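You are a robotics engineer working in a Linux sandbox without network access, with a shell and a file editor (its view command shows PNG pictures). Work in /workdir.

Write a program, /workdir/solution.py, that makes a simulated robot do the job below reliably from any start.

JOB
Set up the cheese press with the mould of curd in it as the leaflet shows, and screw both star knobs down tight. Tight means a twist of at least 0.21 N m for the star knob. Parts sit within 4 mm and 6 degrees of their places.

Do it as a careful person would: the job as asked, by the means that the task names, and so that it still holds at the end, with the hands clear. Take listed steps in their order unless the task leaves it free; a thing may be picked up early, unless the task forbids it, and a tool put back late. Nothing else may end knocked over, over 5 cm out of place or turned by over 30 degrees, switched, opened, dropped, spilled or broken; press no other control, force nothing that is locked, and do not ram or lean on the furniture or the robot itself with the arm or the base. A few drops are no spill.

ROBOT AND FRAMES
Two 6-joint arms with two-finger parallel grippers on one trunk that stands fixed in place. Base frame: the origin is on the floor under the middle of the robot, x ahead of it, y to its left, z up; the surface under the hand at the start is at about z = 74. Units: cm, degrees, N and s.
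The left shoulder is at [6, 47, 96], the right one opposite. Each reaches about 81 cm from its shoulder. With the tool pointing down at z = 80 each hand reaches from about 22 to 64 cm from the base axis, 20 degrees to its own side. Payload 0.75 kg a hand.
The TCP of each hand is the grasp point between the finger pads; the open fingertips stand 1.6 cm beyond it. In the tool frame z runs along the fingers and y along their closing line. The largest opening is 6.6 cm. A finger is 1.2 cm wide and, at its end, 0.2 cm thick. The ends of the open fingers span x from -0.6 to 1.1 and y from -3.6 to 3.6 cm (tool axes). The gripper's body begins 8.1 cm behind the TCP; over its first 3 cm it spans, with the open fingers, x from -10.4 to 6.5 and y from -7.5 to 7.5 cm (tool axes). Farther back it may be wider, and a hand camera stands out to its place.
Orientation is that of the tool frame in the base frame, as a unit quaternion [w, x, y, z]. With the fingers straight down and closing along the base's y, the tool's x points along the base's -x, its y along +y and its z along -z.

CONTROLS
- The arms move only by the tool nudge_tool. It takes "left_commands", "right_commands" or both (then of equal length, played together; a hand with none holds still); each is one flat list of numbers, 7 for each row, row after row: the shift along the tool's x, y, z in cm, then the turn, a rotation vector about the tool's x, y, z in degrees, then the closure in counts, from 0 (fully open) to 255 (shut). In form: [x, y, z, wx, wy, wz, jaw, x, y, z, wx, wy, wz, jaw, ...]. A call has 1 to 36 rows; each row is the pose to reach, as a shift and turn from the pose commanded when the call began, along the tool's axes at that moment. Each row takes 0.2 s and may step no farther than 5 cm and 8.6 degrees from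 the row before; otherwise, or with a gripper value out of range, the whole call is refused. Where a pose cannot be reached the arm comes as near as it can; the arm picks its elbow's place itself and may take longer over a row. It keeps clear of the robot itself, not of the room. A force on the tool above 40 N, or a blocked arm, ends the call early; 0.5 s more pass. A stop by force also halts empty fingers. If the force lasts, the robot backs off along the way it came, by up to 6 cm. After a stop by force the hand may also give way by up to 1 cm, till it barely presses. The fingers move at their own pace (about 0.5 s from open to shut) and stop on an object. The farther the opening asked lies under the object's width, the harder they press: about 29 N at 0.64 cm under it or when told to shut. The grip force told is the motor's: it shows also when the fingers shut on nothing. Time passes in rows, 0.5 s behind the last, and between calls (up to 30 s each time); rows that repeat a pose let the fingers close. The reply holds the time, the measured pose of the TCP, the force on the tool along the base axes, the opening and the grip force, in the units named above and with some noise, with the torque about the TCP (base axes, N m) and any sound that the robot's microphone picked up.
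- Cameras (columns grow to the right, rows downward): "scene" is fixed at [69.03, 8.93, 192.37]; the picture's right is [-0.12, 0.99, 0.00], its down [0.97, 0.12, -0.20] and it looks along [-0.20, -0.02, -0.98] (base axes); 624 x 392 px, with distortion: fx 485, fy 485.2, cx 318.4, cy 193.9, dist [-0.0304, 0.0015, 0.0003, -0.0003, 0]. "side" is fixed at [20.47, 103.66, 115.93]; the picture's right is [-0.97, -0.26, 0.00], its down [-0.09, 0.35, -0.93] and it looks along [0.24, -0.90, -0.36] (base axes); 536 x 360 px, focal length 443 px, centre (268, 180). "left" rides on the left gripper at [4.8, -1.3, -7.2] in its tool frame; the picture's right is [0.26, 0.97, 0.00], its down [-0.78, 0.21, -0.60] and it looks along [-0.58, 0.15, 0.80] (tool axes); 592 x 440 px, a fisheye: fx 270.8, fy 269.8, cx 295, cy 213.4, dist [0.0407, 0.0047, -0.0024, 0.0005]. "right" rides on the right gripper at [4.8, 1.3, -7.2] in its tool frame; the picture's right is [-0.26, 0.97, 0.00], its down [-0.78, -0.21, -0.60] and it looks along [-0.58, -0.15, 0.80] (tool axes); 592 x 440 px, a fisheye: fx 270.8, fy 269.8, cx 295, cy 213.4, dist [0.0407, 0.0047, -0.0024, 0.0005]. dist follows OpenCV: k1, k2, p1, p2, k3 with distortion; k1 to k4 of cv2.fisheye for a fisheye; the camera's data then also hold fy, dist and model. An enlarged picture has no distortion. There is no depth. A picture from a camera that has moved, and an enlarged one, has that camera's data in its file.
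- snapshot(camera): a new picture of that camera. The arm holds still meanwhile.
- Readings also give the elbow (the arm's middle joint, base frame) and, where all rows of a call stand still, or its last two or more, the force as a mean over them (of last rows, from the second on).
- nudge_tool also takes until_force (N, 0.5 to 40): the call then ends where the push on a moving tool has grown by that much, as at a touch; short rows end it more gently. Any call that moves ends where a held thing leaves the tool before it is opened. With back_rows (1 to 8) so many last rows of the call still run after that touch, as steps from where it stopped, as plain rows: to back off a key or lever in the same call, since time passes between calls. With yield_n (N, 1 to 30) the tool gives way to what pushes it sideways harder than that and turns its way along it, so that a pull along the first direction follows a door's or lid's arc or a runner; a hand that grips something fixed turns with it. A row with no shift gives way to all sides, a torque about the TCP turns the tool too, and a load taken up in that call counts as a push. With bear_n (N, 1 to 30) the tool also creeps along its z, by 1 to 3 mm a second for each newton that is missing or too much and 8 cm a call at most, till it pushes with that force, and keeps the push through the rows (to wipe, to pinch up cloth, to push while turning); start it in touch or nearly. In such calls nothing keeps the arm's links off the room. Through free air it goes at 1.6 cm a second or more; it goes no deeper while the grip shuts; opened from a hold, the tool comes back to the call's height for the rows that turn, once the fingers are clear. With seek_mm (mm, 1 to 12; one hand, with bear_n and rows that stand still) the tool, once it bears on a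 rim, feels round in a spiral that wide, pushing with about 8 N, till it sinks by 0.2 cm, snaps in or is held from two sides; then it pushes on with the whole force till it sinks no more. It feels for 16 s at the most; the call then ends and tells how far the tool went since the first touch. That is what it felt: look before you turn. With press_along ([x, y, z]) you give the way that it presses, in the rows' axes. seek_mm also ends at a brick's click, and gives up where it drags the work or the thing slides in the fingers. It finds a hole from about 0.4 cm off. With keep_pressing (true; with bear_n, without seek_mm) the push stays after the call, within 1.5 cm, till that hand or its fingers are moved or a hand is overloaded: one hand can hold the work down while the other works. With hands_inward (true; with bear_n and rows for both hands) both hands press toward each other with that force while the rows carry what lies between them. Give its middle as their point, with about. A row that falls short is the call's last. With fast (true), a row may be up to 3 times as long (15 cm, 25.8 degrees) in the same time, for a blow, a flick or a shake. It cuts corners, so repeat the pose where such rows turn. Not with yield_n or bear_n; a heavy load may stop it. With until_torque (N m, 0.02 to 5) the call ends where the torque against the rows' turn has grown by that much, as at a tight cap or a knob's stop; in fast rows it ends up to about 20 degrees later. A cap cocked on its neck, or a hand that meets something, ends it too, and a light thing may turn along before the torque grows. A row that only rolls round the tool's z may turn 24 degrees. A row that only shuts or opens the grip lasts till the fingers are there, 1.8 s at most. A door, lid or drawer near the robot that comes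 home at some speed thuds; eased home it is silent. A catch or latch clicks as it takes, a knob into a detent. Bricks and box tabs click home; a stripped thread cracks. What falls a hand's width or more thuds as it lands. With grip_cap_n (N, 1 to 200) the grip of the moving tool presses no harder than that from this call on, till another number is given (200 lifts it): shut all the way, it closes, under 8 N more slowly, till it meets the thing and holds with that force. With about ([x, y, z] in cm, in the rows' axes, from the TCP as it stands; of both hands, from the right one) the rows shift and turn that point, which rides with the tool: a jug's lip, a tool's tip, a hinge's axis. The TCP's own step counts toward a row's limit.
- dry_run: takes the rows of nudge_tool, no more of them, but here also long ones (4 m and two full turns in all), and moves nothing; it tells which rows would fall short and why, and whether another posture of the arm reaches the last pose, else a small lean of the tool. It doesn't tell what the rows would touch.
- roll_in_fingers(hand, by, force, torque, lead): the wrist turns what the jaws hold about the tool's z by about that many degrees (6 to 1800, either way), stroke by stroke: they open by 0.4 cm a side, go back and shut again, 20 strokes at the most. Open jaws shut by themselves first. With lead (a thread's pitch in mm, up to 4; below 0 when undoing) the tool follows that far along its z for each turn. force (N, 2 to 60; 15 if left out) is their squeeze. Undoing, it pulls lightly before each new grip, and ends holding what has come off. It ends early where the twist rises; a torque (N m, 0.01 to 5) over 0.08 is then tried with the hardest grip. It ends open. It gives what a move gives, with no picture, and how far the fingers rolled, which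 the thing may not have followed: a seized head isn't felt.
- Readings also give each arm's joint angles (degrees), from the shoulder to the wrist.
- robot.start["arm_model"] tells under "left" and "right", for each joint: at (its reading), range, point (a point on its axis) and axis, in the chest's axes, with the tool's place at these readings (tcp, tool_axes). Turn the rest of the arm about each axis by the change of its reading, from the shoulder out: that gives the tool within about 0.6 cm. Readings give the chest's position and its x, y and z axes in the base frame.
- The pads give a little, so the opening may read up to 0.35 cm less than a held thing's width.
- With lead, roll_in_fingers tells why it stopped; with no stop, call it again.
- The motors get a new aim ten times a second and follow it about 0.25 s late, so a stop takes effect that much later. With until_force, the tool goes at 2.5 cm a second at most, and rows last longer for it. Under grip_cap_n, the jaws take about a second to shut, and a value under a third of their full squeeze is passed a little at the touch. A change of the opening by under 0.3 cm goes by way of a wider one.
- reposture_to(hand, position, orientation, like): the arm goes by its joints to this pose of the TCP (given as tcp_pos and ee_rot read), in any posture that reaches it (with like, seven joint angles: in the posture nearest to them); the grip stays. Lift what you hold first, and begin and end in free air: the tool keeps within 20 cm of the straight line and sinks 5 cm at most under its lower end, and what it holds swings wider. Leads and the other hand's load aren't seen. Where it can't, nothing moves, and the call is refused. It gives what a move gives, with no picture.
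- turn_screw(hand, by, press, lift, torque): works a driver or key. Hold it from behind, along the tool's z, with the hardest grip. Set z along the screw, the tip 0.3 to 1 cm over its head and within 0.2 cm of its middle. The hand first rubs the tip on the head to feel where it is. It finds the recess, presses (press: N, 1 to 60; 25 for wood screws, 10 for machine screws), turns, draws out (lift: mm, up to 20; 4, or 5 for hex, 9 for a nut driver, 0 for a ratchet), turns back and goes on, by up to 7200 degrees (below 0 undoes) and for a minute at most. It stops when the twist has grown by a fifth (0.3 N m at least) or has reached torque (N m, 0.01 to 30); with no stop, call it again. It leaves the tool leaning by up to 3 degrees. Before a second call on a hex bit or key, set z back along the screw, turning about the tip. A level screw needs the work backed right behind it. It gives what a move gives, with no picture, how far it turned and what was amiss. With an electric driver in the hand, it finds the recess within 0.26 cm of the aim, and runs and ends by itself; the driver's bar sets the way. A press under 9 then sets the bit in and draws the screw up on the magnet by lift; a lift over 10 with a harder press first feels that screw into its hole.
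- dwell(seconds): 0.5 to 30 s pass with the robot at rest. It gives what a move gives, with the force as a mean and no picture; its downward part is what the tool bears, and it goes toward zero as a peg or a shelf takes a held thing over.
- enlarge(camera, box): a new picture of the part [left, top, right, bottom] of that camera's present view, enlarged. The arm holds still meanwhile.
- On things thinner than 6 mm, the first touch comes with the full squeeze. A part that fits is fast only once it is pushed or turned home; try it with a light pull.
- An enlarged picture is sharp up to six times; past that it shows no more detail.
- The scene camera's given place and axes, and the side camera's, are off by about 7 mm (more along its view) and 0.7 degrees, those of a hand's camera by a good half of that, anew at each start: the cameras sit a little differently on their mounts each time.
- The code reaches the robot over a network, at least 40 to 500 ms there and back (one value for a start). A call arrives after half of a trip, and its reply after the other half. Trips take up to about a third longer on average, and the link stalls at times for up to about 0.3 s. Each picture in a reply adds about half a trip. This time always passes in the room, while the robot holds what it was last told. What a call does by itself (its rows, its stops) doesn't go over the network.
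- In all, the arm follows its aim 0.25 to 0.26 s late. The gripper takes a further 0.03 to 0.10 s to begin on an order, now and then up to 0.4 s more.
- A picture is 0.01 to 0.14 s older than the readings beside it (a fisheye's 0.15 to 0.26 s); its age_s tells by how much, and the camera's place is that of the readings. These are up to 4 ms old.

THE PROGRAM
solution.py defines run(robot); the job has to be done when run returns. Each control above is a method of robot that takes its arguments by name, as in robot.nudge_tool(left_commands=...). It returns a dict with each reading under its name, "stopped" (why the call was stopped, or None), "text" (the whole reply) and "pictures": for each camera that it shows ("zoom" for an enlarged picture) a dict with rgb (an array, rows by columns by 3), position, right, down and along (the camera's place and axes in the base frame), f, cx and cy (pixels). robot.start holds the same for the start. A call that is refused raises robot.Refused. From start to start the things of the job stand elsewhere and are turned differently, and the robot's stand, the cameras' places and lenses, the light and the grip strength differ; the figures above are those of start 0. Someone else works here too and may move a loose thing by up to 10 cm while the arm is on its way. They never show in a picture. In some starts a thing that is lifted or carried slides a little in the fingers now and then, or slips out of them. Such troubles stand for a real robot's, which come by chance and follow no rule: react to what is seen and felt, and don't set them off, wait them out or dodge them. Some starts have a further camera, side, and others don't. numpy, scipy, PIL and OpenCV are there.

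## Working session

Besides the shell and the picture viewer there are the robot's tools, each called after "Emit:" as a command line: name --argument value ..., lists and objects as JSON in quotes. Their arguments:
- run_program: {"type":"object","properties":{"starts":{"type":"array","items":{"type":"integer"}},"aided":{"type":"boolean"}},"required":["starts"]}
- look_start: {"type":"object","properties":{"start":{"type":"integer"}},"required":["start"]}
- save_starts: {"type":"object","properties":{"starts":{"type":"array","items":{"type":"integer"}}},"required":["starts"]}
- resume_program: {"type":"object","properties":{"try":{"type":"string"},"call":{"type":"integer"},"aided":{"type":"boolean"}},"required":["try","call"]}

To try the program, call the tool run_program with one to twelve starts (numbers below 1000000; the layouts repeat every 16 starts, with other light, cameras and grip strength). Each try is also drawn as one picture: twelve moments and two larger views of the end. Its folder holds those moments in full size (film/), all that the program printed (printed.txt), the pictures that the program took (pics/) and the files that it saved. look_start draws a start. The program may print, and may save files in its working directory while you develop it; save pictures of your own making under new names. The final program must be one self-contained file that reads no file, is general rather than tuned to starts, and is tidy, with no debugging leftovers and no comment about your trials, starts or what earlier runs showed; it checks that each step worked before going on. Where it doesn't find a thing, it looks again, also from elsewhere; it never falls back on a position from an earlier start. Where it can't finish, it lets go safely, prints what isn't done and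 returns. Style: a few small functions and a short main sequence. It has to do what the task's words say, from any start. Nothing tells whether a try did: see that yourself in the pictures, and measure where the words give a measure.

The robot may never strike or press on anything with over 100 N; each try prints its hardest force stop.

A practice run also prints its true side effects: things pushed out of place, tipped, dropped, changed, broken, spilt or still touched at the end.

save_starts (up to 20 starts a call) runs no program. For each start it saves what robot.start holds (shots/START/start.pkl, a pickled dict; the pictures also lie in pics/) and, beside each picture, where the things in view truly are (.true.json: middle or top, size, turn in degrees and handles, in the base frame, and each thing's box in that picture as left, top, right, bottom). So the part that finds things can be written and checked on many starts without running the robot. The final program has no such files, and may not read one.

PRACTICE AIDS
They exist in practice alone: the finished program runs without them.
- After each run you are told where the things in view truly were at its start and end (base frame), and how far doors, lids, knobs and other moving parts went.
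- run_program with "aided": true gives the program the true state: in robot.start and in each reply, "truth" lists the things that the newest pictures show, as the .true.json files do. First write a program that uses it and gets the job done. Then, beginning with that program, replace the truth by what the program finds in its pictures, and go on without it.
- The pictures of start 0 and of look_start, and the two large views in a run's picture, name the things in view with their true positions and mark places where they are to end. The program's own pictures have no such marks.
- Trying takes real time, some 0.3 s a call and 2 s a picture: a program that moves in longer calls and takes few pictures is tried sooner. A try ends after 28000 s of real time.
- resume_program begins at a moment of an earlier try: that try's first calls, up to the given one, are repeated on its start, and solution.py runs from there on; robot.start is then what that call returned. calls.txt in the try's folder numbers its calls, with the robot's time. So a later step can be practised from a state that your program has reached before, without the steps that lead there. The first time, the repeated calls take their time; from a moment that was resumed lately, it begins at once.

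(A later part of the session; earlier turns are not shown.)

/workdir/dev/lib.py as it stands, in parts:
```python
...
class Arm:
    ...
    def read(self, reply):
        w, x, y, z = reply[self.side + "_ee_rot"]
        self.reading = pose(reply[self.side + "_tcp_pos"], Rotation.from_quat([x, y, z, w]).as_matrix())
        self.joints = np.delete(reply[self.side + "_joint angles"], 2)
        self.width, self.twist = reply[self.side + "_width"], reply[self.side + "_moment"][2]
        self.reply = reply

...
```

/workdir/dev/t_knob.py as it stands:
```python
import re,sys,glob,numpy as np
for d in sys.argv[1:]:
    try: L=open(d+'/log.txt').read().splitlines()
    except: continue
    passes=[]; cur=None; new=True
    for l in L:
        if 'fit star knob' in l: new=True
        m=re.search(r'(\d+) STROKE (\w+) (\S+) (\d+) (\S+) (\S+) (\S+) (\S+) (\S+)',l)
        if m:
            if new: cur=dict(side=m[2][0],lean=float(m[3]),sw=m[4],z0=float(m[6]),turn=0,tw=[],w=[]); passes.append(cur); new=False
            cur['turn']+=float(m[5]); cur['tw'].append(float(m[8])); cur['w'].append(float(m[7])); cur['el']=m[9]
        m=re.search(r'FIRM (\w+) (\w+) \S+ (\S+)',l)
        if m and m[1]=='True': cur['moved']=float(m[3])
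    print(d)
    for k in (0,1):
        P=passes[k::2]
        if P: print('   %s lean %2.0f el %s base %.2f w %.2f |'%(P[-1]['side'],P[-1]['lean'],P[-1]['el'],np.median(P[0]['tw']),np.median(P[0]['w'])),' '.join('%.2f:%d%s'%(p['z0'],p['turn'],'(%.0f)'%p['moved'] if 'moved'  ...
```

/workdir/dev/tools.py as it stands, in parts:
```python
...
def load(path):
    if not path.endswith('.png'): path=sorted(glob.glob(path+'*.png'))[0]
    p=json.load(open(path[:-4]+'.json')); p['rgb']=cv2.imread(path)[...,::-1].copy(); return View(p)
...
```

```bash
cd /workdir; python3 dev/t_knob.py runs/031_start* runs/034_start* | cut -c1-210 | paste - - - | sed 's/runs\///; s/   */ /g' | cut -c1-330; grep -nE "STROKE|FIRM" runs/031_start70/log.txt | sed -n '12,60p' | cut -c1-90
```

```text
031_start59	 l lean 0 el 80.5 base 0.04 w 3.12 | 22.08:1658 21.51:315 21.44:284(26) 21.34:20(0) 21.35:19(0) | sum 2298	 l lean 35 el 60.5 base 0.12 w 3.12 | 22.11:1628 21.51:345 21.33:180(-16) 21.38:18(-0) 21.34:16(0) | sum 2188
031_start61	 r lean 0 el 63.3 base 0.06 w 3.14 | 22.10:1633 21.60:348 21.51:358 21.35:98(21) 21.30:17(0) 21.33:6(-0) | sum 2462	 r lean 55 el 71.9 base 0.14 w 3.09 | 22.09:1619 21.46:66(3) 21.42:22(3) 21.46:21(2) 21.42:16(-0) 21.46:51(5) | sum 1797
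031_start64	 r lean 45 el 65.3 base 0.12 w 3.14 | 22.09:1613 21.60:350 21.34:294(9) 21.32:22(0) 21.29:176(-0) | sum 2458	 l lean 20 el 71.8 base 0.09 w 3.17 | 22.08:1659 21.51:359 21.38:180(-16) 21.35:17(-0) 21.29:17(0) | sum 2234
031_start65	 r lean 40 el 64.9 base 0.09 w 3.13 | 22.13:1611 21.59:345 21.48:245(-14) 21.35:20(-0) 21.30:78(-0) | sum 2301	 r lean 0 el 69.0 base 0.07 w 3.16 | 22.11:1672 21.51:356 21.39:183(-16) 21.35:79(0) 21.38:21(-0) | sum 2313
031_start66	 r lean 20 el 65.5 base 0.08 w 3.12 | 22.07:1620 21.48:345 21.37:306(-15) 21.30:5(0) 21.28:4(0) | sum 2282	 l lean 45 el 59.8 base 0.12 w 3.13 | 21.97:1592 21.48:346 21.34:180(-17) 21.35:16(-0) 21.32:3(-0) | sum 2138
031_start67	 r lean 0 el 87.1 base 0.07 w 3.17 | 22.12:1663 21.57:354 21.43:181(-16) 21.39:18(-0) 21.39:14(0) | sum 2231	 r lean 25 el 62.5 base 0.08 w 3.09 | 22.22:1617 21.68:460 21.48:115(-19) 21.35:8(0) 21.28:17(0) | sum 2219
031_start68	 r lean 0 el 80.8 base 0.05 w 3.16 | 22.15:1647 21.58:359 21.48:358 21.33:100(19) 21.30:22(0) 21.32:19(0) 21.35:17(0) 21.35:79(-0) | sum 2605	 r lean 25 el 60.2 base 0.09 w 3.14 | 22.11:1589 21.53:116(-22) 21.48:20(1) 21.52:305 21.49:358 21.37:335(17) 21.36:20(-0) 21.40:25(0) | sum 2771
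031_start70	 r lean 20 el 61.2 base 0.07 w 3.15 | 22.11:1646 21.52:328 21.47:297(-4) 21.34:52(0) 21.30:4(-0) 21.53:2(0) 21.51:17(1) | sum 2349	 r lean 0 el 62.0 base 0.09 w 3.13 | 22.11:1585 21.55:116(-20) 21.58:4(1) 21.57:304 21.35:14(-0) 21.33:1(-0) | sum 2027
031_start71	 r lean 0 el 71.6 base 0.06 w 3.15 | 22.17:1624 21.66:354 21.57:200(1) 21.49:19(0) 21.48:16(0) | sum 2216	 l lean 45 el 67.1 base 0.11 w 3.12 | 22.21:1594 21.55:466 21.38:158(21) 21.33:16(-0) 21.38:18(0) | sum 2255
031_start73	 l lean 0 el 57.7 base 0.07 w 3.12 | 22.14:1626 21.60:373 21.45:183(3) 21.38:4(0) | sum 2187	 r lean 5 el 60.9 base 0.06 w 3.13 | 22.12:1671 21.55:351 21.41:127(1) 21.38:19(0) | sum 2169
031_start74	 l lean 25 el 66.1 base 0.08 w 3.13 | 22.06:1598 21.50:344 21.35:356 21.29:109(0) 21.29:18(-0) | sum 2427	 r lean 10 el 56.7 base 0.07 w 3.17 | 22.04:1657 21.51:353 21.37:181(-17) 21.34:78(-0) 21.36:197(-0) | sum 2468
031_start79	 l lean 25 el 58.0 base 0.10 w 3.14 | 22.10:1620 21.51:347 21.40:242(-17) 21.29:6(-0) 21.28:15(-0) | sum 2232	 l lean 0 el 81.7 base 0.07 w 3.16 | 22.16:1651 21.49:356 21.33:103(-24) 21.38:3(0) 21.42:4(0) | sum 2118
034_start68	 r lean 0 el 80.5 base 0.07 w 3.17 | 22.15:1648 21.58:358 21.46:246(-11) 21.39:17(0) 21.41:18(0) | sum 2290	 r lean 25 el 54.1 base 0.08 w 3.15 | 22.10:1587 21.52:349 21.38:186(-17) 21.34:17(0) 21.33:17(0) | sum 2159
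034_start69	 r lean 35 el 69.1 base 0.12 w 3.14 | 22.10:1629 21.50:347 21.44:237(-2) 21.34:18(0) 21.33:9(0) | sum 2243	 r lean 0 el 81.5 base 0.06 w 3.15 | 22.17:1630 21.62:349 21.50:167(-17) 21.43:8(0) 21.49:8(0) | sum 2164
034_start72	 l lean 15 el 55.6 base 0.07 w 3.08 | 22.03:1618 21.48:347 21.35:217(-21) 21.32:8(-0) 21.34:8(-0) | sum 2201	 r lean 0 el 55.4 base 0.06 w 3.15 | 22.06:1662 21.49:358 21.32:126(3) 21.32:7(0) 21.41:7(0) | sum 2162
034_start75	 l lean 35 el 63.8 base 0.11 w 3.12 | 22.18:1628 21.55:347 21.41:255(-3) 21.31:9(-0) | sum 2241	 l lean 0 el 81.6 base 0.06 w 3.15 | 22.18:1673 21.63:307 21.48:116(-6) 21.52:8(0) | sum 2106
034_start76	 r lean 0 el 88.9 base 0.06 w 3.15 | 22.12:1635 21.58:358 21.48:245(-2) 21.41:8(0) 21.39:8(-0) | sum 2257	 r lean 20 el 58.7 base 0.07 w 3.09 | 22.10:1634 21.47:347 21.35:167(-16) 21.36:8(-0) 21.37:7(-0) | sum 2166
034_start77	 r lean 0 el 64.1 base 0.04 w 3.13 | 22.19:1678 21.56:349 21.44:176(-11) 21.35:8(0) 21.40:8(-0) | sum 2221	 r lean 50 el 66.6 base 0.13 w 3.13 | 22.05:1618 21.55:341 21.35:169(-16) 21.33:9(-0) 21.31:9(0) | sum 2148
034_start78	 l lean 20 el 66.6 base 0.08 w 3.13 | 22.14:1621 21.58:349 21.47:255(-0) 21.35:8(-0) 21.39:18(-0) | sum 2253	 r lean 45 el 61.8 base 0.09 w 3.12 | 22.09:1608 21.62:348 21.55:169(-16) 21.54:18(0) 21.58:19(-0) | sum 2163
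034_start80	 r lean 45 el 69.4 base 0.11 w 3.14 | 22.02:1611 21.53:349 21.35:208(24) 21.36:19(-0) 21.34:9(-0) | sum 2198	 l lean 10 el 56.7 base 0.08 w 3.14 | 22.06:1659 21.50:317 21.39:167(-16) 21.33:17(-0) 21.31:8(0) | sum 2170
034_start81	 r lean 40 el 70.9 base 0.08 w 3.16 | 22.08:1611 21.52:349 21.42:359 21.29:248(15) 21.16:19(0) 21.24:19(0) 21.22:18(-0) | sum 2625	 r lean 0 el 68.3 base 0.08 w 3.17 | 22.20:1671 21.62:47(29) 21.59:18(1) 21.64:147(4) 21.62:467(30) 21.48:18(-0) 21.47:18(-0) | sum 2388
034_start82	 r lean 20 el 67.9 base 0.08 w 3.16 | 22.12:1622 21.56:351 21.40:288(-27) 21.34:18(0) 21.33:18(0) | sum 2298	 l lean 50 el 59.5 base 0.12 w 3.09 | 22.01:1592 21.48:338 21.31:178(-17) 21.31:19(-0) 21.26:18(0) | sum 2148
034_start83	 r lean 25 el 60.5 base 0.08 w 3.08 | 22.09:1616 21.60:87(12) 21.56:18(2) 21.50:27(3) 21.51:28(2) | sum 1779	 r lean 0 el 87.8 base 0.03 w 3.15 | 22.23:1661 21.65:478 21.47:265(8) 21.39:17(-0) 21.39:17(-0) | sum 2441
034_start84	 r lean 25 el 66.2 base 0.07 w 3.14 | 22.11:1590 21.57:100(-21) 21.59:18(4) 21.52:16(2) 21.52:8(1) | sum 1733	 r lean 0 el 80.0 base 0.06 w 3.15 | 22.22:1649 21.62:479 21.45:197(15) 21.38:17(-0) 21.39:17(0) | sum 2360
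581:528 STROKE right 0.0 62 117.9 21.66 3.16 0.0 63.6 [0.04 0.11 0.14]
586:533 STROKE right 0.0 62 122.11 21.62 3.17 -0.02 64.2 [0.03 0.12 0.15]
590:537 STROKE right 0.0 62 119.79 21.58 3.17 0.05 63.8 [0.05 0.14 0.16]
593:539 FIRM False False 1646.49 26.49
606:555 STROKE right 25.0 32 25.96 22.11 3.17 0.09 55.7 [ 0.01 -0.04 -0.14]
610:559 STROKE right 25.0 32 59.77 22.11 3.13 0.08 56.3 [ 0.08 -0.03 -0.14]
614:563 STROKE right 25.0 32 59.9 22.08 3.17 0.06 56.0 [-0.    0.04 -0.2 ]
618:567 STROKE right 25.0 32 59.91 22.06 3.16 0.12 56.2 [-0.05  0.03 -0.13]
622:571 STROKE right 25.0 32 60.2 22.04 3.15 0.11 56.2 [ 0.04 -0.02 -0.14]
626:575 STROKE right 25.0 32 59.93 22.02 3.17 0.12 56.0 [-0.06  0.01 -0.05]
630:579 STROKE right 25.0 32 59.86 22.0 3.14 0.07 56.2 [-0.01 -0.02 -0.2 ]
634:583 STROKE right 25.0 32 60.03 21.98 3.15 0.12 56.4 [-0.03 -0.   -0.03]
638:587 STROKE right 25.0 32 60.12 21.96 3.15 0.06 56.4 [ 0.02 -0.   -0.03]
642:591 STROKE right 25.0 32 59.91 21.94 3.14 0.1 56.4 [-0.01  0.03 -0.16]
646:595 STROKE right 25.0 32 60.32 21.92 3.16 0.08 56.3 [ 0.    0.03 -0.1 ]
650:599 STROKE right 25.0 32 59.63 21.9 3.17 0.09 56.5 [-0.09  0.08  0.04]
654:603 STROKE right 25.0 32 60.48 21.88 3.15 0.07 56.2 [-0.01  0.02 -0.13]
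658:607 STROKE right 25.0 32 59.48 21.86 3.12 0.13 56.7 [ 0.02 -0.01 -0.07]
662:611 STROKE right 25.0 32 60.29 21.83 3.15 0.09 56.4 [ 0.    0.03 -0.13]
666:615 STROKE right 25.0 32 60.18 21.81 3.13 0.07 55.9 [-0.08  0.01 -0.04]
670:619 STROKE right 25.0 32 60.09 21.79 3.11 0.09 56.1 [-0.    0.03 -0.13]
674:623 STROKE right 25.0 32 60.02 21.77 3.12 0.11 56.3 [ 0.01 -0.01 -0.07]
678:627 STROKE right 25.0 32 60.44 21.75 3.12 0.04 55.8 [ 0.02  0.01 -0.02]
682:631 STROKE right 25.0 32 59.72 21.73 3.11 0.1 56.3 [-0.05  0.02  0.1 ]
686:635 STROKE right 25.0 32 59.38 21.71 3.13 0.09 57.0 [ 0.08 -0.02 -0.04]
690:639 STROKE right 25.0 32 59.66 21.69 3.1 0.1 57.1 [ 0.03 -0.02 -0.13]
694:643 STROKE right 25.0 32 60.64 21.67 3.06 0.1 56.9 [ 0.03  0.03 -0.05]
698:647 STROKE right 25.0 32 60.38 21.65 3.07 0.12 56.6 [-0.04 -0.03 -0.08]
702:651 STROKE right 25.0 32 60.01 21.63 3.07 0.05 56.9 [-0.02 -0.03 -0.01]
706:655 STROKE right 25.0 32 59.51 21.6 3.06 0.09 57.0 [-0.07  0.02 -0.1 ]
710:659 STROKE right 25.0 32 59.98 21.58 3.09 0.08 57.3 [ 0.06 -0.   -0.02]
713:661 FIRM False False 1585.8 25.8
726:673 STROKE right 0.0 62 119.62 21.52 3.13 0.05 63.8 [ 0.04  0.05 -0.16]
730:677 STROKE right 0.0 62 119.8 21.47 3.16 0.05 64.1 [0.09 0.03 0.04]
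751:698 STROKE right 0.0 62 88.93 21.43 3.14 0.05 62.3 [0.04 0.01 0.05]
754:700 FIRM False False 328.34 28.34
767:709 STROKE right 25.0 32 45.46 21.55 3.15 0.13 56.5 [-0.01  0.01 -0.17]
771:713 STROKE right 25.0 32 59.71 21.54 3.12 0.37 56.9 [0.32 0.02 0.1 ]
777:719 STROKE right 25.0 32 11.66 21.52 3.08 0.51 66.2 [-0.03  0.15  0.09]
786:724 FIRM True False 116.84 -19.93
804:738 STROKE right 0.0 62 89.68 21.47 3.13 0.09 63.8 [-0.    0.13 -0.04]
808:742 STROKE right 0.0 62 121.31 21.44 3.14 0.14 64.1 [0.03 0.11 0.17]
816:750 STROKE right 0.0 62 86.76 21.39 3.13 0.57 63.4 [0.05 0.03 0.05]
825:755 FIRM True True 297.75 -3.81
841:767 STROKE right 25.0 32 4.42 21.58 3.14 0.46 57.5 [ 0.1   0.05 -0.03]
850:772 FIRM True True 4.42 0.63
866:784 STROKE right 0.0 62 52.4 21.34 3.13 0.78 62.7 [-0.2   0.13  0.13]
876:789 FIRM True True 52.4 0.0
899:814 STROKE right 25.0 32 1.87 21.57 3.15 0.42 54.2 [-0.22 -0.17  0.12]
```

```bash
cd /workdir; sed -n '/CHECKPOINT 328/,/CHECKPOINT 469/p' runs/031_start70/log.txt | grep -vE "moved \[.*F |jaw|settled" | cut -c1-220 | head -80; sed -n 1,215p src/h_room.py | sed -n '/def look/,/def follow_press/p'
```

```text
328 CHECKPOINT 328 spring
328 PLAN washer [ 50.66 -45.89  75.8 ] right lean 20.0 cost 11.59 grip [-0.61  0.35  1.11] to [ 50.03 -11.57  94.95]
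333   calib miss [ 0.03  0.07  0.07 -0.05 -0.03 -0.04] left [ 0.    0.01  0.01 -0.01 -0.   -0.01] noise [0.04 0.08]
334   fit washer match 0.63 n 138 moved [-0.09  0.03  0.    0.    0.    0.  ] sd [0. 0. 0. 0. 0. 0.]
334   fit washer match 0.63 n 138 moved [-0.09  0.03  0.    0.    0.    0.  ] sd [0. 0. 0. 0. 0. 0.]
340   calib miss [ 0.02 -0.02 -0.04  0.02  0.05 -0.03] left [ 0.01 -0.   -0.01  0.01  0.02 -0.01] noise [0.04 0.08]
341   fit washer match 0.76 n 117 moved [-0.02  0.02  0.04  0.86  0.16  0.29] sd [0.   0.   0.01 0.62 0.54 0.54]
341   fit washer match 0.75 n 114 moved [-0.02  0.02  0.04  0.55  0.63 -1.27] sd [0.   0.   0.01 0.81 0.61 0.72]
343   fit base match 0.77 n 344 moved [-0.01 -0.01  0.    0.    0.   -0.02] sd [0.01 0.01 0.   0.   0.   0.05]
343   fit base match 0.78 n 344 moved [-0.01 -0.01  0.    0.    0.   -0.05] sd [0.01 0.01 0.   0.   0.   0.05]
343 PRESS 0.77 344 True [ 0.    0.01  0.    0.    0.   -0.02]
345   fit base match 0.61 n 175 moved [-0.13 -0.09 -0.03  0.03 -0.03  0.03] sd [0.05 0.04 0.04 0.07 0.08 0.03]
345   calib miss [ 0.14  0.06  0.05  0.03 -0.06  0.  ] left [ 0.09  0.04  0.03  0.02 -0.03  0.  ] noise [0.05 0.09]
346   fit washer match 0.78 n 114 moved [-0.06  0.05  0.16 -1.23 -2.64 -0.01] sd [0.   0.   0.01 0.67 0.59 0.6 ]
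346   fit washer match 0.8 n 114 moved [-0.06  0.05  0.15 -2.   -3.21 -0.45] sd [0.   0.   0.01 0.81 0.62 0.52]
349   fit base match 0.61 n 144 moved [ 0.05 -0.13 -0.01  0.04  0.02  0.04] sd [0.04 0.03 0.03 0.06 0.07 0.03]
349   calib miss [-0.1  -0.09  0.   -0.03  0.03 -0.12] left [-0.04 -0.04  0.01 -0.01  0.01 -0.06] noise [0.05 0.09]
350   fit washer match 0.76 n 112 moved [-0.03  0.04  0.16 -1.15 -3.1   1.11] sd [0.   0.   0.01 0.69 0.63 0.5 ]
350   fit washer match 0.77 n 113 moved [-0.03  0.03  0.16 -1.96 -3.2  -1.39] sd [0.   0.   0.01 0.84 0.64 0.74]
358 LOWER True [-0.02  0.03  0.19] elbow 65.4 F 0.8
362   fit base match 0.58 n 180 moved [-0.04 -0.09  0.   -0.   -0.03  0.03] sd [0.04 0.03 0.03 0.05 0.06 0.03]
362   calib miss [-0.01  0.01  0.06  0.02 -0.1   0.05] left [-0.01  0.    0.04  0.01 -0.05  0.01] noise [0.04 0.08]
363   fit washer match 0.86 n 121 moved [ 0.06 -0.05  0.37  0.81  0.9  -0.1 ] sd [0.   0.   0.01 0.47 0.44 0.9 ]
363   fit washer match 0.88 n 119 moved [ 0.06 -0.05  0.38  1.64  1.52 -0.47] sd [0.   0.   0.02 0.64 0.56 1.72]
363 PUT 10
363 CHECKPOINT 363 washer
363 PLAN washer [ 55.68 -45.85  75.8 ] right lean 0.0 cost 1.29 grip [0.34 0.09 1.3 ] to [30.96 -5.53 94.95]
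367   calib miss [-0.04 -0.14  0.05  0.06  0.12 -0.13] left [-0.   -0.02  0.    0.01  0.02 -0.02] noise [0.04 0.08]
368   fit washer match 0.67 n 140 moved [-0.09  0.05  0.    0.    0.    0.  ] sd [0. 0. 0. 0. 0. 0.]
368   fit washer match 0.67 n 140 moved [-0.09  0.05  0.    0.    0.    0.  ] sd [0. 0. 0. 0. 0. 0.]
377   calib miss [ 0.01 -0.08 -0.02  0.    0.01  0.16] left [ 0.   -0.03 -0.01  0.    0.01  0.05] noise [0.04 0.08]
378   fit washer match 0.88 n 114 moved [-0.02  0.04  0.11 -0.86  0.55 -0.08] sd [0.01 0.   0.02 0.37 0.34 0.93]
378   fit washer match 0.87 n 115 moved [-0.02  0.04  0.11 -0.96  0.59 -0.1 ] sd [0.01 0.   0.02 0.38 0.35 1.58]
380   fit base match 0.64 n 331 moved [-0.01 -0.01  0.    0.    0.   -0.02] sd [0.01 0.01 0.   0.   0.   0.05]
380   fit base match 0.65 n 331 moved [-0.01 -0.01  0.    0.    0.   -0.03] sd [0.01 0.01 0.   0.   0.   0.05]
380 PRESS 0.64 331 True [ 0.    0.01  0.    0.    0.   -0.02]
382   fit base match 0.78 n 133 moved [ 0.01 -0.02  0.08  0.07  0.02  0.04] sd [0.05 0.05 0.04 0.07 0.09 0.05]
382   calib miss [-0.04  0.01  0.09  0.16  0.15  0.1 ] left [-0.01  0.    0.02  0.04  0.04  0.03] noise [0.05 0.1 ]
383   fit washer match 0.8 n 111 moved [ 0.18  0.01  0.03 -0.85  0.28  0.01] sd [0.01 0.   0.02 0.39 0.41 0.95]
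383   fit washer match 0.78 n 109 moved [ 0.19  0.01  0.02 -1.16  0.71 -0.2 ] sd [0.01 0.   0.02 0.51 0.46 1.65]
386   fit base match 0.82 n 107 moved [ 0.    0.01  0.   -0.02  0.03  0.01] sd [0.06 0.05 0.05 0.08 0.11 0.05]
386   calib miss [-0.01  0.08  0.01 -0.06  0.01 -0.01] left [-0.01  0.04  0.01 -0.02  0.01  0.  ] noise [0.06 0.11]
387   fit washer match 0.82 n 114 moved [-0.03  0.03  0.09 -0.52  0.65  0.06] sd [0.01 0.   0.02 0.37 0.38 0.94]
387   fit washer match 0.83 n 114 moved [-0.02  0.03  0.07 -0.91  0.36  0.02] sd [0.01 0.   0.02 0.4  0.39 1.63]
394 LOWER True [-0.24 -0.01  0.02] elbow 60.0 F 0.3
398   fit base match 0.74 n 150 moved [-0.01  0.03 -0.09 -0.09  0.01 -0.05] sd [0.02 0.03 0.03 0.05 0.05 0.04]
398   calib miss [ 0.01 -0.04 -0.13 -0.06 -0.06 -0.05] left [ 0.   -0.01 -0.04 -0.02 -0.02 -0.02] noise [0.04 0.08]
399   fit washer match 0.78 n 128 moved [-0.15  0.02 -0.01 -0.   -0.18  0.71] sd [0.   0.   0.02 0.39 0.4  0.68]
399   fit washer match 0.75 n 129 moved [-0.15  0.01 -0.03  5.4  -1.35  2.17] sd [0.   0.   0.02 0.54 0.55 0.64]
399 PUT 11
399 CHECKPOINT 399 washer
399 PLAN star knob [ 76.31 -48.15  74.  ] right lean 45.0 cost 36.22 grip [-0.46  0.    2.55] to [ 50.03 -11.57  96.05]
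403   calib miss [-0.02 -0.16  0.11 -0.11  0.01 -0.09] left [-0.   -0.04  0.03 -0.04  0.   -0.03] noise [0.05 0.13]
404   fit star knob match 0.69 n 150 moved [ 0.04 -0.01  0.    0.    0.    0.27] sd [0.   0.   0.   0.   0.   0.13]
404   fit star knob match 0.69 n 150 moved [ 0.04 -0.01  0.    0.    0.    0.26] sd [0.   0.   0.   0.   0.   0.13]
404   fit star knob match 0.69 n 150 moved [ 0.04 -0.01  0.    0.    0.   20.26] sd [0.   0.   0.   0.   0.   0.13]
404   fit star knob match 0.69 n 150 moved [  0.04  -0.01   0.     0.     0.   -19.74] sd [0.   0.   0.   0.   0.   0.13]
413   calib miss [-0.   -0.08  0.    0.06  0.01  0.05] left [-0.   -0.04  0.01  0.02  0.01  0.02] noise [0.06 0.14]
414   fit star knob match 0.74 n 157 moved [-0.05  0.05  0.15 -0.11 -0.33  0.29] sd [0.01 0.   0.   0.1  0.1  0.32]
414   fit star knob match 0.66 n 155 moved [ 0.08  0.03  0.08 -0.12  0.81  0.17] sd [0.01 0.   0.01 0.11 0.1  0.46]
414   fit star knob match 0.52 n 148 moved [ 0.3   0.04 -0.03 -1.25  3.88  7.62] sd [0.01 0.   0.01 0.12 0.11 0.56]
414   fit star knob match 0.45 n 152 moved [ 0.28 -0.01 -0.02  0.71  3.4  -6.85] sd [0.01 0.   0.01 0.13 0.12 0.63]
416   fit base match 0.83 n 334 moved [-0.01 -0.01  0.    0.    0.   -0.02] sd [0.01 0.01 0.   0.   0.   0.04]
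416   fit base match 0.84 n 334 moved [-0.02 -0.01  0.    0.    0.   -0.05] sd [0.01 0.01 0.   0.   0.   0.05]
416 PRESS 0.83 334 True [ 0.01  0.01  0.    0.    0.   -0.02]
418   fit base match 0.71 n 16 moved [-0.03 -0.07  0.1  -0.06 -0.04  0.01] sd [0.02 0.04 0.04 0.09 0.07 0.07]
418   calib miss [ 0.07 -0.03  0.02 -0.1  -0.01  0.07] left [ 0.01 -0.    0.   -0.02 -0.    0.01] noise [0.04 0.11]
419   fit star knob match 0.73 n 151 moved [-0.2   0.06  0.16 -0.37 -0.45 -4.39] sd [0.01 0.   0.   0.1  0.11 0.33]
419   fit star knob match 0.72 n 152 moved [-0.21  0.06  0.16 -0.41 -0.53 -4.82] sd [0.01 0.   0.01 0.1  0.11 0.34]
419   fit star knob match 0.54 n 149 moved [ 0.16  0.03 -0.03 -0.5   4.11  5.68] sd [0.01 0.   0.01 0.12 0.11 0.62]
419   fit star knob match 0.45 n 154 moved [ 0.15  0.02 -0.02 -0.01  5.11 -1.45] sd [0.01 0.   0.01 0.12 0.12 0.66]
422   fit base match 0.64 n 23 moved [ 0.02 -0.1   0.09 -0.05 -0.02  0.04] sd [0.02 0.04 0.03 0.09 0.07 0.07]
422   calib miss [-0.02 -0.02  0.05 -0.04 -0.07  0.1 ] left [-0.   -0.01  0.02 -0.02 -0.03  0.04] noise [0.04 0.11]
423   fit star knob match 0.7 n 151 moved [-0.22  0.05  0.16 -0.44 -0.6  -3.95] sd [0.01 0.   0.01 0.1  0.12 0.33]
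423   fit star knob match 0.6 n 158 moved [-0.4   0.05  0.26 -0.33 -2.4  -3.48] sd [0.01 0.   0.   0.11 0.1  0.38]
423   fit star knob match 0.52 n 148 moved [ 0.16  0.01 -0.05 -0.44  3.95  6.24] sd [0.01 0.   0.01 0.12 0.11 0.64]
423   fit star knob match 0.43 n 153 moved [ 0.12  0.   -0.01  0.14  4.86 -3.07] sd [0.01 0.   0.01 0.13 0.12 0.76]
430 LOWER True [-0.02  0.03  0.05] elbow 63.0 F 4.6
432 PULL 98.71 -0.04 [4.7, 3.3, -10.9]
435 PUT 12
    def look_around(self, arm):
        """Surveys the table from a few postures high over it, which also teach the errors of the arm."""
        k, surveys = np.sign(arm.linkage.shoulder[1]), []
        for x, y, z, yaw, lean in LOOKOUTS:
            self.travel(arm, tool((x, k * y, z), k * yaw, lean))
            surveys.append(Survey([self.look(arm)]))
        self.park(arm)
        return surveys

    def fit_mount(self, arm):
        """Finds from its picture of the fingers where a hand camera truly sits."""
        view = View(self.robot.start["pictures"][arm.side])
        fit = Fit([(finger_shape(arm.width), arm.reading)], [0.3, 0.3, 0.3, 0, 0, 0], arm.reading, [view])
        arm.mount = inv(fit.pose) @ view.pose

    def travel(self, arm, goal):
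        for other in self.arms:
            if other is not arm:
                self.park(other)
        self.go(arm, arm.calibration.inverse(goal))

    def go(self, arm, joints):
        if abs(joints - arm.joints).max() > 3:
            path = route(arm, joints, round(arm.width + 0.1, 1), self.obstacles(arm), arm.load)
            if not arm.follow(path, 0.7 if arm.load else 0.9):
                raise Trouble("the arm was stopped on its way")

    def park(self, arm):
        k = np.sign(arm.linkage.shoulder[1])
        self.go(arm, arm.linkage.inverse(tool((30, k * 70, 108), k * 44)))

    def hiding(self, arm, things):
        """What, near a hand, may hide these things from a camera."""
        if arm.load and arm.load.thing not in things:
            arm.load.thing.pose = arm.pose @ arm.load.grip
        gap = lambda thing: min(norm(thing.pose[:2, 3] - T[:2, 3]) for T in (arm.pose, things[0].pose)) - thing.kind.radius
        others = screens([thing for thing in self.things if thing not in things and gap(thing) < 25], 0.1)
        return others + [(finger_shape(round(arm.width, 1)), arm.pose, 0.1)]

    def look(self, arm, at_press=False):
        """Takes a picture with the hand camera and learns from it where the hand truly is."""
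        arm.rest()
        view = View(self.robot.snapshot(camera=arm.side)["pictures"][arm.side])
        view.pose = arm.pose @ arm.mount
        known = len(arm.calibration.joints) > 2
        covariance = self.map.locate(view, rough=False) if known else None
        if covariance is None:
            covariance = self.map.locate(view, rough=True)
        if at_press:
            covariance = self.fit_press(arm, view, np.diag([0.3] * 3 + [0.6] * 3) ** 2 if covariance is None else covariance)
        if covariance is not None:
            noise = np.sqrt(np.diag(covariance).reshape(2, 3).mean(1)).repeat(3) + ([0.01] * 3 + [0.03] * 3)
            arm.calibration.add(arm.joints, view.pose @ inv(arm.mount), noise)
        view.pose = arm.pose @ arm.mount
        return view

    def fit_press(self, arm, view, covariance):
        """Refines the pose of a view by what it shows of the base; gives its new covariance."""
        spread = 2 * covariance + np.diag([0.05] * 3 + [0.03] * 3) ** 2
        fit = Fit([(BASE, self.base.pose)], spread, pose(view.pose[:3, 3]), [view], self.hiding(arm, [self.base]))
        view.pose = inv(fit.change) @ view.pose
        return fit.covariance

    def close_up(self, arm, view, thing):
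        """An enlarged part of the view if the thing is small, else the view."""
        points = carry(thing.pose, thing.shape.points)
        if thing.kind.radius > 3 or not view.shows(view.project(points)).all():
            return view
        return self.zoom(arm.side, view, np.r_[points + 0.4, points - 0.4])

    def measure(self, arm, view, thing, *spreads, **options):
        """Corrects the pose of a thing by a view of the hand camera; tells whether it was nearly right."""
        fit, near = refit(thing, [self.close_up(arm, view, thing)], self.hiding(arm, [thing]), *spreads, **options)
        if fit.match < 0.42:
            raise Trouble(f"the {thing.name} is not seen where it should be")
        thing.pose = fit.pose
        return near

    def watch(self, arm, at_press):
        """Checks that the load is still held, and measures how it lies in the fingers."""
        load, view = arm.load, self.look(arm, at_press)
        if not arm.holding:
            raise Trouble(f"the {load.thing.name} is not in the fingers")
        load.thing.pose, pads = arm.pose @ load.taken, upright(arm.pose @ shift(PAD_X, 0, TIP / 2) @ DOWN)
        pinched = lambda place: clearance(finger_shape(round(arm.width, 1)), arm.pose[None], load.thing.shape, place, 1) < 0.15
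        spreads = [0.12, 0.08, 0.2, 1, 2, 1], [0.4, 0.1, 0.5, 2, 7, 2]
        firm = self.measure(arm, view, load.thing, *spreads, frame=pads, possible=pinched)
        load.grip = inv(arm.pose) @ load.thing.pose
        load.taken = load.taken if firm else load.grip
```

```bash
cd /workdir; cat src/d_vision.py; cat dev/mont.py; grep -n "^def " dev/tools.py
```

```text
# ---------------------------------------------------------------- pictures

def blur(image, sigma):
    return cv2.GaussianBlur(image, (0, 0), sigma)


class View:
    """A picture, with the lens and the pose of its camera; the pose is corrected `like` that of another."""

    def __init__(self, picture, like=None):
        self.rgb = np.ascontiguousarray(picture["rgb"][..., :3])
        axes = np.array([picture["right"], picture["down"], picture["along"]]).T
        self.told = pose(picture["position"], Rotation.from_matrix(axes).as_matrix())
        self.pose = like.pose @ inv(like.told) @ self.told if like else self.told
        self.focal = np.array([picture["f"], picture.get("fy", picture["f"])])
        self.centre = np.array([picture["cx"], picture["cy"]])
        self.fisheye = picture.get("model") == "fisheye"
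        self.dist = picture.get("dist", [0] * 5)
        self.size = np.array(self.rgb.shape[1::-1])

    def project(self, points):
        X, k = (points - self.pose[:3, 3]) @ self.pose[:3, :3], self.dist
        if self.fisheye:
            r = np.hypot(X[..., :1], X[..., 1:2])
            t = np.arctan2(r, X[..., 2:])
            xy = X[..., :2] * t * np.polyval([*k[3::-1], 1], np.minimum(t * t, 2.5)) / np.maximum(r, 1e-9)
        else:
            xy = X[..., :2] / np.maximum(X[..., 2:], 1e-3)
            r2 = (xy * xy).sum(-1, keepdims=True)
            skew = np.array([k[3], k[2]])
            xy = xy * (np.polyval([k[4], k[1], k[0], 1], np.minimum(r2, 2)) + 2 * (xy @ skew)[..., None]) + r2 * skew
        return xy * self.focal + self.centre

    def shows(self, pixels, border=3):
        inside = np.all((pixels > border) & (pixels < self.size - 1 - border), -1)
        return inside & (norm(pixels - self.centre, axis=-1) < 1.15 * self.focal[0]) if self.fisheye else inside

    def frame(self, points, border=4):
        """The box of the picture that holds these points."""
        pixels = self.project(points)
        box = np.r_[pixels.min(0) - border, pixels.max(0) + border]
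        return np.clip(box, 0, np.tile(self.size, 2)).astype(int).tolist()


def sample(image, pixels):
    flat = np.float32(pixels).reshape(len(pixels), -1, 2)
    return cv2.remap(image, flat, None, cv2.INTER_LINEAR, borderMode=cv2.BORDER_REPLICATE).reshape(
        pixels.shape[:-1] + image.shape[2:])


# ---------------------------------------------------------------- fitting shapes to pictures

def visible_edges(bodies, view, others, most=450):
    """Points and directions of the edges of placed shapes that a view shows."""
    eye = view.pose[:3, 3]
    points = np.concatenate([carry(T, shape.edges[:, :3]) for shape, T in bodies])
    tangents = np.concatenate([shape.edges[:, 3:6] @ T[:3, :3].T for shape, T in bodies])
    points += np.concatenate([shape.edges[:, 6:] for shape, _ in bodies]) * unit(np.cross(tangents, points - eye))
    keep = view.shows(view.project(points)) & (norm(np.cross(tangents, unit(points - eye)), axis=1) > 0.15)
    nearness = keep / norm(points - eye, axis=1) ** 2
    keep &= np.arange(len(keep)) * 0.618 % 1 * nearness.sum() < 1.5 * most * nearness
    keep[keep] = in_sight(points[keep], eye, [*others, *[(shape, T, -0.03) for shape, T in bodies]])
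    return points[keep], tangents[keep]


def edge_profiles(view, points, tangents, moves, span, detail):
    """How strongly the picture shows each edge when moved across itself, step by step.

    Also gives the steps by which each of the moves carries each edge.
    """
    pixels = view.project(points)
    along = unit(view.project(points + 0.01 * tangents) - pixels)
    across = along[:, ::-1] * [1, -1]
    slopes = np.stack([((view.project(carry(M, points)) - pixels) * across).sum(1) for M in moves], 1) * 100
    depth = norm(points - view.pose[:3, 3], axis=1) / view.focal[0]
    step = max(0.8, detail / np.median(depth), np.percentile(norm(slopes, axis=1), 85) * span / 20)
    grid = (np.arange(-22, 23)[:, None, None] * across[:, None, None]
            + np.array([-1.5, 0, 1.5])[:, None] * along[:, None, None])
    shrink = min(1.0, 1.5 / step)
    image = np.log(np.float32(view.rgb) + 20)
    image = blur(cv2.resize(image, None, fx=shrink, fy=shrink, interpolation=cv2.INTER_AREA), 0.6 * step * shrink)
    colours = sample(image, (pixels[:, None, None] + step * grid + 0.5) * shrink - 0.5)
    mean = colours.mean(2)
    strength = norm(mean[:, 2:] - mean[:, :-2], axis=-1)
    crosswise = norm(colours[:, 1:-1, 2] - colours[:, 1:-1, 0], axis=-1) / 1.5
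    strength = np.maximum(strength - 0.7 * crosswise, 0)
    return strength, slopes / step


def edge_peaks(strength):
    """For each step of a profile the nearest edge, and a score that peaks at clear edges."""
    left, mid, right = strength[:, :-2], strength[:, 1:-1], strength[:, 2:]
    rival = cv2.dilate(np.float32(mid), np.ones((1, 7)))
    weight = np.where((mid >= left) & (mid > right) & (mid > 0.3 * rival), mid ** 2 / (mid ** 2 + 0.07 ** 2), 0)
    place = np.arange(-20, 21) + np.clip((right - left) / (2 * (2 * mid - left - right) + 1e-6), -0.5, 0.5)
    score = np.zeros_like(mid)
    nearest = np.zeros_like(mid)
    for offset in range(-3, 4):
        there = np.roll(place, offset, 1)
        value = np.roll(weight, offset, 1) * np.exp(-0.5 * ((there - np.arange(-20, 21)) / 1.2) ** 2)
        nearest = np.where(value > score, there, nearest)
        score = np.maximum(score, value)
    return score, nearest


def best_shift(score, slopes, start, span):
    """The move, in units of its spread, that lays most edges on edges of the picture."""
    rows, count = np.arange(len(score)) * 41, slopes.shape[1]
    weight = min(1.0, 150 / len(score))
    tries = RANDOM.normal(size=(1500, count)) * span / 2.5
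    tries[0] = 0
    for scale in (0.12, 0.07, 0.04, 0.02, 0):
        steps = np.rint(tries @ slopes.T).astype(int)
        merit = weight * np.where(abs(steps) <= 20, score.ravel()[rows + np.clip(steps, -20, 20) + 20], 0).sum(1)
        best = tries[np.argsort(0.7 * ((tries + start) ** 2).sum(1) - merit)[:12]]
        tries = np.r_[best, np.repeat(best, 30, 0) + RANDOM.normal(size=(360, count)) * span * scale]
    return best[0]


def settle(score, nearest, slopes, start, move):
    """Refines a move by least squares; also gives each edge's score and the move's covariance."""
    rows = np.arange(len(score))
    for _ in range(6):
        steps = slopes @ move
        index = np.clip(np.rint(steps).astype(int), -20, 20) + 20
        weight = score[rows, index] * min(1.0, 150 / len(score))
        normal = slopes.T @ (slopes * weight[:, None]) + np.eye(len(move))
        move = np.linalg.solve(normal, slopes.T @ (weight * nearest[rows, index]) - start)
    return move, score[rows, index], inv(normal)


class Fit:
    """The motion that lays the edges of some placed shapes on those in the pictures.

    `spread` says how far they may be off, along and about the axes of the pose `frame`, as six
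    numbers or as a covariance; `others` lists what may stand in front of them.
    """

    def __init__(self, bodies, spread, frame, views, others=()):
        basis = np.diag(spread)[np.nonzero(spread)] if np.ndim(spread) == 1 else np.linalg.cholesky(spread).T
        moved = lambda units: frame @ motion(units @ basis) @ inv(frame)
        detail, total = max(shape.detail for shape, _ in bodies), np.zeros(len(basis))
        self.change, self.match, self.count, self.covariance = np.eye(4), 0.0, 0, basis.T @ basis
        for span in (3, 1, 0.33, 0.1):
            placed = [(shape, self.change @ T) for shape, T in bodies]
            moves = moved(total + 0.01 * np.eye(len(basis))) @ inv(self.change)
            seen = [(view, *visible_edges(placed, view, others)) for view in views]
            found = [edge_profiles(*edges, moves, span, detail) for edges in seen if len(edges[1]) > 3]
            if not found:
                self.change, self.match, self.count = np.eye(4), 0.0, 0
                break
            strength, slopes = map(np.concatenate, zip(*found))
            score, nearest = edge_peaks(strength)
            move, scores, covariance = settle(score, nearest, slopes, total, best_shift(score, slopes, total, span))
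            total = total + move
            self.change, self.match, self.count = moved(total), scores.mean(), len(scores)
            self.covariance = basis.T @ covariance @ basis
            if np.percentile(norm(slopes, axis=1), 85) * span < 15:
                break
        self.pose = self.change @ bodies[0][1]


import cv2, numpy as np, sys, glob
def mont(ims,cols,w=420,h=None,out='/tmp/a.png',labels=None):
    h=h or w; T=[]
    for k,im in enumerate(ims):
        if isinstance(im,str): im=cv2.imread(im)
        s=min(w/im.shape[1],h/im.shape[0]); im=cv2.resize(im,None,fx=s,fy=s,interpolation=cv2.INTER_AREA if s<1 else cv2.INTER_CUBIC)
        o=np.zeros((h,w,3),np.uint8); o[:im.shape[0],:im.shape[1]]=im[:h,:w]
        if labels: cv2.putText(o,str(labels[k]),(4,16),0,.55,(0,255,0),2)
        T.append(o)
    while len(T)%cols: T.append(np.zeros((h,w,3),np.uint8))
    cv2.imwrite(out,np.vstack([np.hstack(T[i:i+cols]) for i in range(0,len(T),cols)]))
if __name__=='__main__':
    d=sys.argv[1]; cols=int(sys.argv[2]); w,h=map(int,sys.argv[3].split('x')); ns=sys.argv[4:]
    fs=[sorted(glob.glob(f'/workdir/{d if "/" in d else "runs/"+d}/pics/{int(n):03d}_*.png'))[0] for n in ns]
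    mont(fs,cols,w,h,labels=ns)
8:def load(path):
11:def reading(r,side):
13:def overlay(view,items,others=(),gamma=0.7,crop=True,scale=None,size=600):
24:def raw_edges(sh,T,view):
27:def tune(make,params,sd,cases,spread,rounds=(3,2,1,1),others=lambda c:()):
62:def true_things(s):
```

```bash
cd /workdir; cat > /tmp/ecc.py <<'E'
import sys,glob,pickle,re,numpy as np
from numpy.linalg import norm
np.set_printoptions(precision=2,suppress=True,linewidth=200)
S={'031_start61':1,'031_start68':1,'031_start70':1,'034_start81':1,'034_start83':0,'034_start84':0}
rows=[]
for d in sorted(glob.glob('runs/031_start*')+glob.glob('runs/034_start*')):
    LOG,FITS=pickle.load(open(d+'/log.pkl','rb')); L=open(d+'/log.txt').read().splitlines(); name=d[5:]
    last=max(int(l.split()[0]) for l in L if 'CHECKPOINT' in l)
    K=[]
    for c,n,T0,T,V in FITS:
        if c>last and n=='star knob' and all(norm(T0[:2,3]-k)>5 for k in K): K.append(T0[:2,3])
    for i,k in enumerate(K):
        out={}
        for part,z in(('spring',91.75),('washer',94.95)):
            F=[(c,T0,T,V[0]) for c,n,T0,T,V in FITS if n==part and norm(T0[:2,3]-k)<1 and abs(T0[2,3]-z)<.05]
            if not F: out[part]=(np.nan*np.ones(2),0); continue
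            c,T0,T,V=F[-2] if len(F)>1 and F[-2][0]==F[-1][0] else F[-1]
            ray=T[:3,3]-V[:3,3]; p=T[:3,3]-ray*(T[2,3]-z)/ray[2]
            out[part]=((p-T0[:3,3])[:2],c)
        rows.append((name,i,S.get(name)==i,k,out))
        print(name[2:],i,'S' if S.get(name)==i else ' ','spring',out['spring'][0],'%.2f'%norm(out['spring'][0]),'washer',out['washer'][0],'%.2f'%norm(out['washer'][0]),out['spring'][1],out['washer'][1])
pickle.dump(rows,open('/tmp/rows.pkl','wb'))
E
python3 /tmp/ecc.py
```

```text
1_start59 0   spring [-0.05  0.07] 0.09 washer [-0.   -0.04] 0.04 321 403
1_start59 1   spring [-0.02 -0.06] 0.06 washer [-0.02 -0.05] 0.05 278 350
1_start61 0   spring [0.02 0.1 ] 0.11 washer [0.17 0.08] 0.19 277 346
1_start61 1 S spring [-0.07 -0.13] 0.14 washer [ 0.01 -0.05] 0.05 310 377
1_start64 0   spring [0.07 0.03] 0.08 washer [0.   0.07] 0.07 304 375
1_start64 1   spring [0.03 0.  ] 0.03 washer [-0.15  0.03] 0.15 340 450
1_start65 0   spring [-0.07 -0.09] 0.11 washer [-0.15 -0.05] 0.16 307 378
1_start65 1   spring [-0.    0.16] 0.16 washer [ 0.01 -0.01] 0.01 276 344
1_start66 0   spring [0.04 0.09] 0.10 washer [-0.    0.02] 0.02 308 384
1_start66 1   spring [-0.03 -0.13] 0.13 washer [-0.12 -0.06] 0.13 347 419
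1_start67 0   spring [-0.06  0.02] 0.06 washer [-0.04 -0.  ] 0.04 303 380
1_start67 1   spring [-0.05 -0.08] 0.09 washer [ 0.04 -0.04] 0.06 347 409
1_start68 0   spring [ 0.   -0.07] 0.07 washer [ 0.06 -0.02] 0.07 296 362
1_start68 1 S spring [-0.06 -0.04] 0.07 washer [-0.06  0.  ] 0.06 329 394
1_start70 0   spring [-0.01  0.  ] 0.01 washer [-0.15  0.01] 0.15 328 399
1_start70 1 S spring [ 0.04 -0.02] 0.04 washer [ 0.03 -0.03] 0.05 291 363
1_start71 0   spring [0.   0.06] 0.06 washer [ 0.07 -0.04] 0.08 326 392
1_start71 1   spring [0.02 0.13] 0.14 washer [0.03 0.07] 0.08 360 431
1_start73 0   spring [ 0.11 -0.02] 0.11 washer [0.07 0.03] 0.07 321 385
1_start73 1   spring [ 0.07 -0.03] 0.07 washer [ 0.08 -0.01] 0.08 256 352
1_start74 0   spring [-0.03  0.  ] 0.03 washer [ 0.   -0.05] 0.05 377 457
1_start74 1   spring [0.04 0.  ] 0.04 washer [ 0.07 -0.12] 0.14 331 411
1_start79 0   spring [-0.02 -0.02] 0.03 washer [-0.01  0.03] 0.03 339 438
1_start79 1   spring [0.09 0.  ] 0.09 washer [-0.02 -0.13] 0.13 280 373
4_start68 0   spring [ 0.05 -0.05] 0.07 washer [ 0.04 -0.07] 0.08 310 389
4_start68 1   spring [ 0.03 -0.02] 0.04 washer [ 0.   -0.07] 0.07 347 433
4_start69 0   spring [0.03 0.03] 0.04 washer [-0.05 -0.  ] 0.05 364 425
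4_start69 1   spring [ 0.08 -0.12] 0.15 washer [0.13 0.12] 0.18 331 393
4_start72 0   spring [-0.03 -0.02] 0.04 washer [-0.08 -0.03] 0.09 323 399
4_start72 1   spring [ 0.13 -0.04] 0.14 washer [-0.04 -0.07] 0.08 284 363
4_start75 0   spring [-0.1  -0.11] 0.15 washer [-0.01 -0.11] 0.11 323 406
4_start75 1   spring [0.03 0.04] 0.05 washer [0.04 0.07] 0.08 362 437
4_start76 0   spring [-0.01  0.05] 0.05 washer [ 0.12 -0.02] 0.12 314 377
4_start76 1   spring [-0.14 -0.03] 0.14 washer [-0.03  0.  ] 0.03 347 412
4_start77 0   spring [0.02 0.03] 0.04 washer [ 0.1 -0. ] 0.10 306 386
4_start77 1   spring [-0.09 -0.01] 0.09 washer [-0.09 -0.06] 0.11 350 421
4_start78 0   spring [-0.06  0.02] 0.06 washer [-0.09 -0.03] 0.10 359 487
4_start78 1   spring [ 0.12 -0.19] 0.23 washer [-0.11 -0.07] 0.13 294 393
4_start80 0   spring [-0.05 -0.1 ] 0.11 washer [-0.01  0.08] 0.08 326 397
4_start80 1   spring [0.1  0.07] 0.12 washer [-0.05  0.01] 0.06 362 456
4_start81 0   spring [ 0.   -0.01] 0.01 washer [-0.04 -0.04] 0.06 347 405
4_start81 1 S spring [ 0.01 -0.06] 0.06 washer [0.03 0.06] 0.07 311 376
4_start82 0   spring [0.13 0.13] 0.18 washer [-0.05  0.02] 0.05 295 372
4_start82 1   spring [ 0.01 -0.11] 0.11 washer [-0.17 -0.09] 0.20 342 408
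4_start83 0 S spring [0.02 0.04] 0.04 washer [0.   0.12] 0.12 356 415
4_start83 1   spring [-0.13  0.18] 0.22 washer [0.04 0.02] 0.05 323 384
4_start84 0 S spring [-0.04  0.05] 0.06 washer [-0.04  0.12] 0.13 335 395
4_start84 1   spring [0.05 0.07] 0.09 washer [-0.06 -0.02] 0.06 299 364
```

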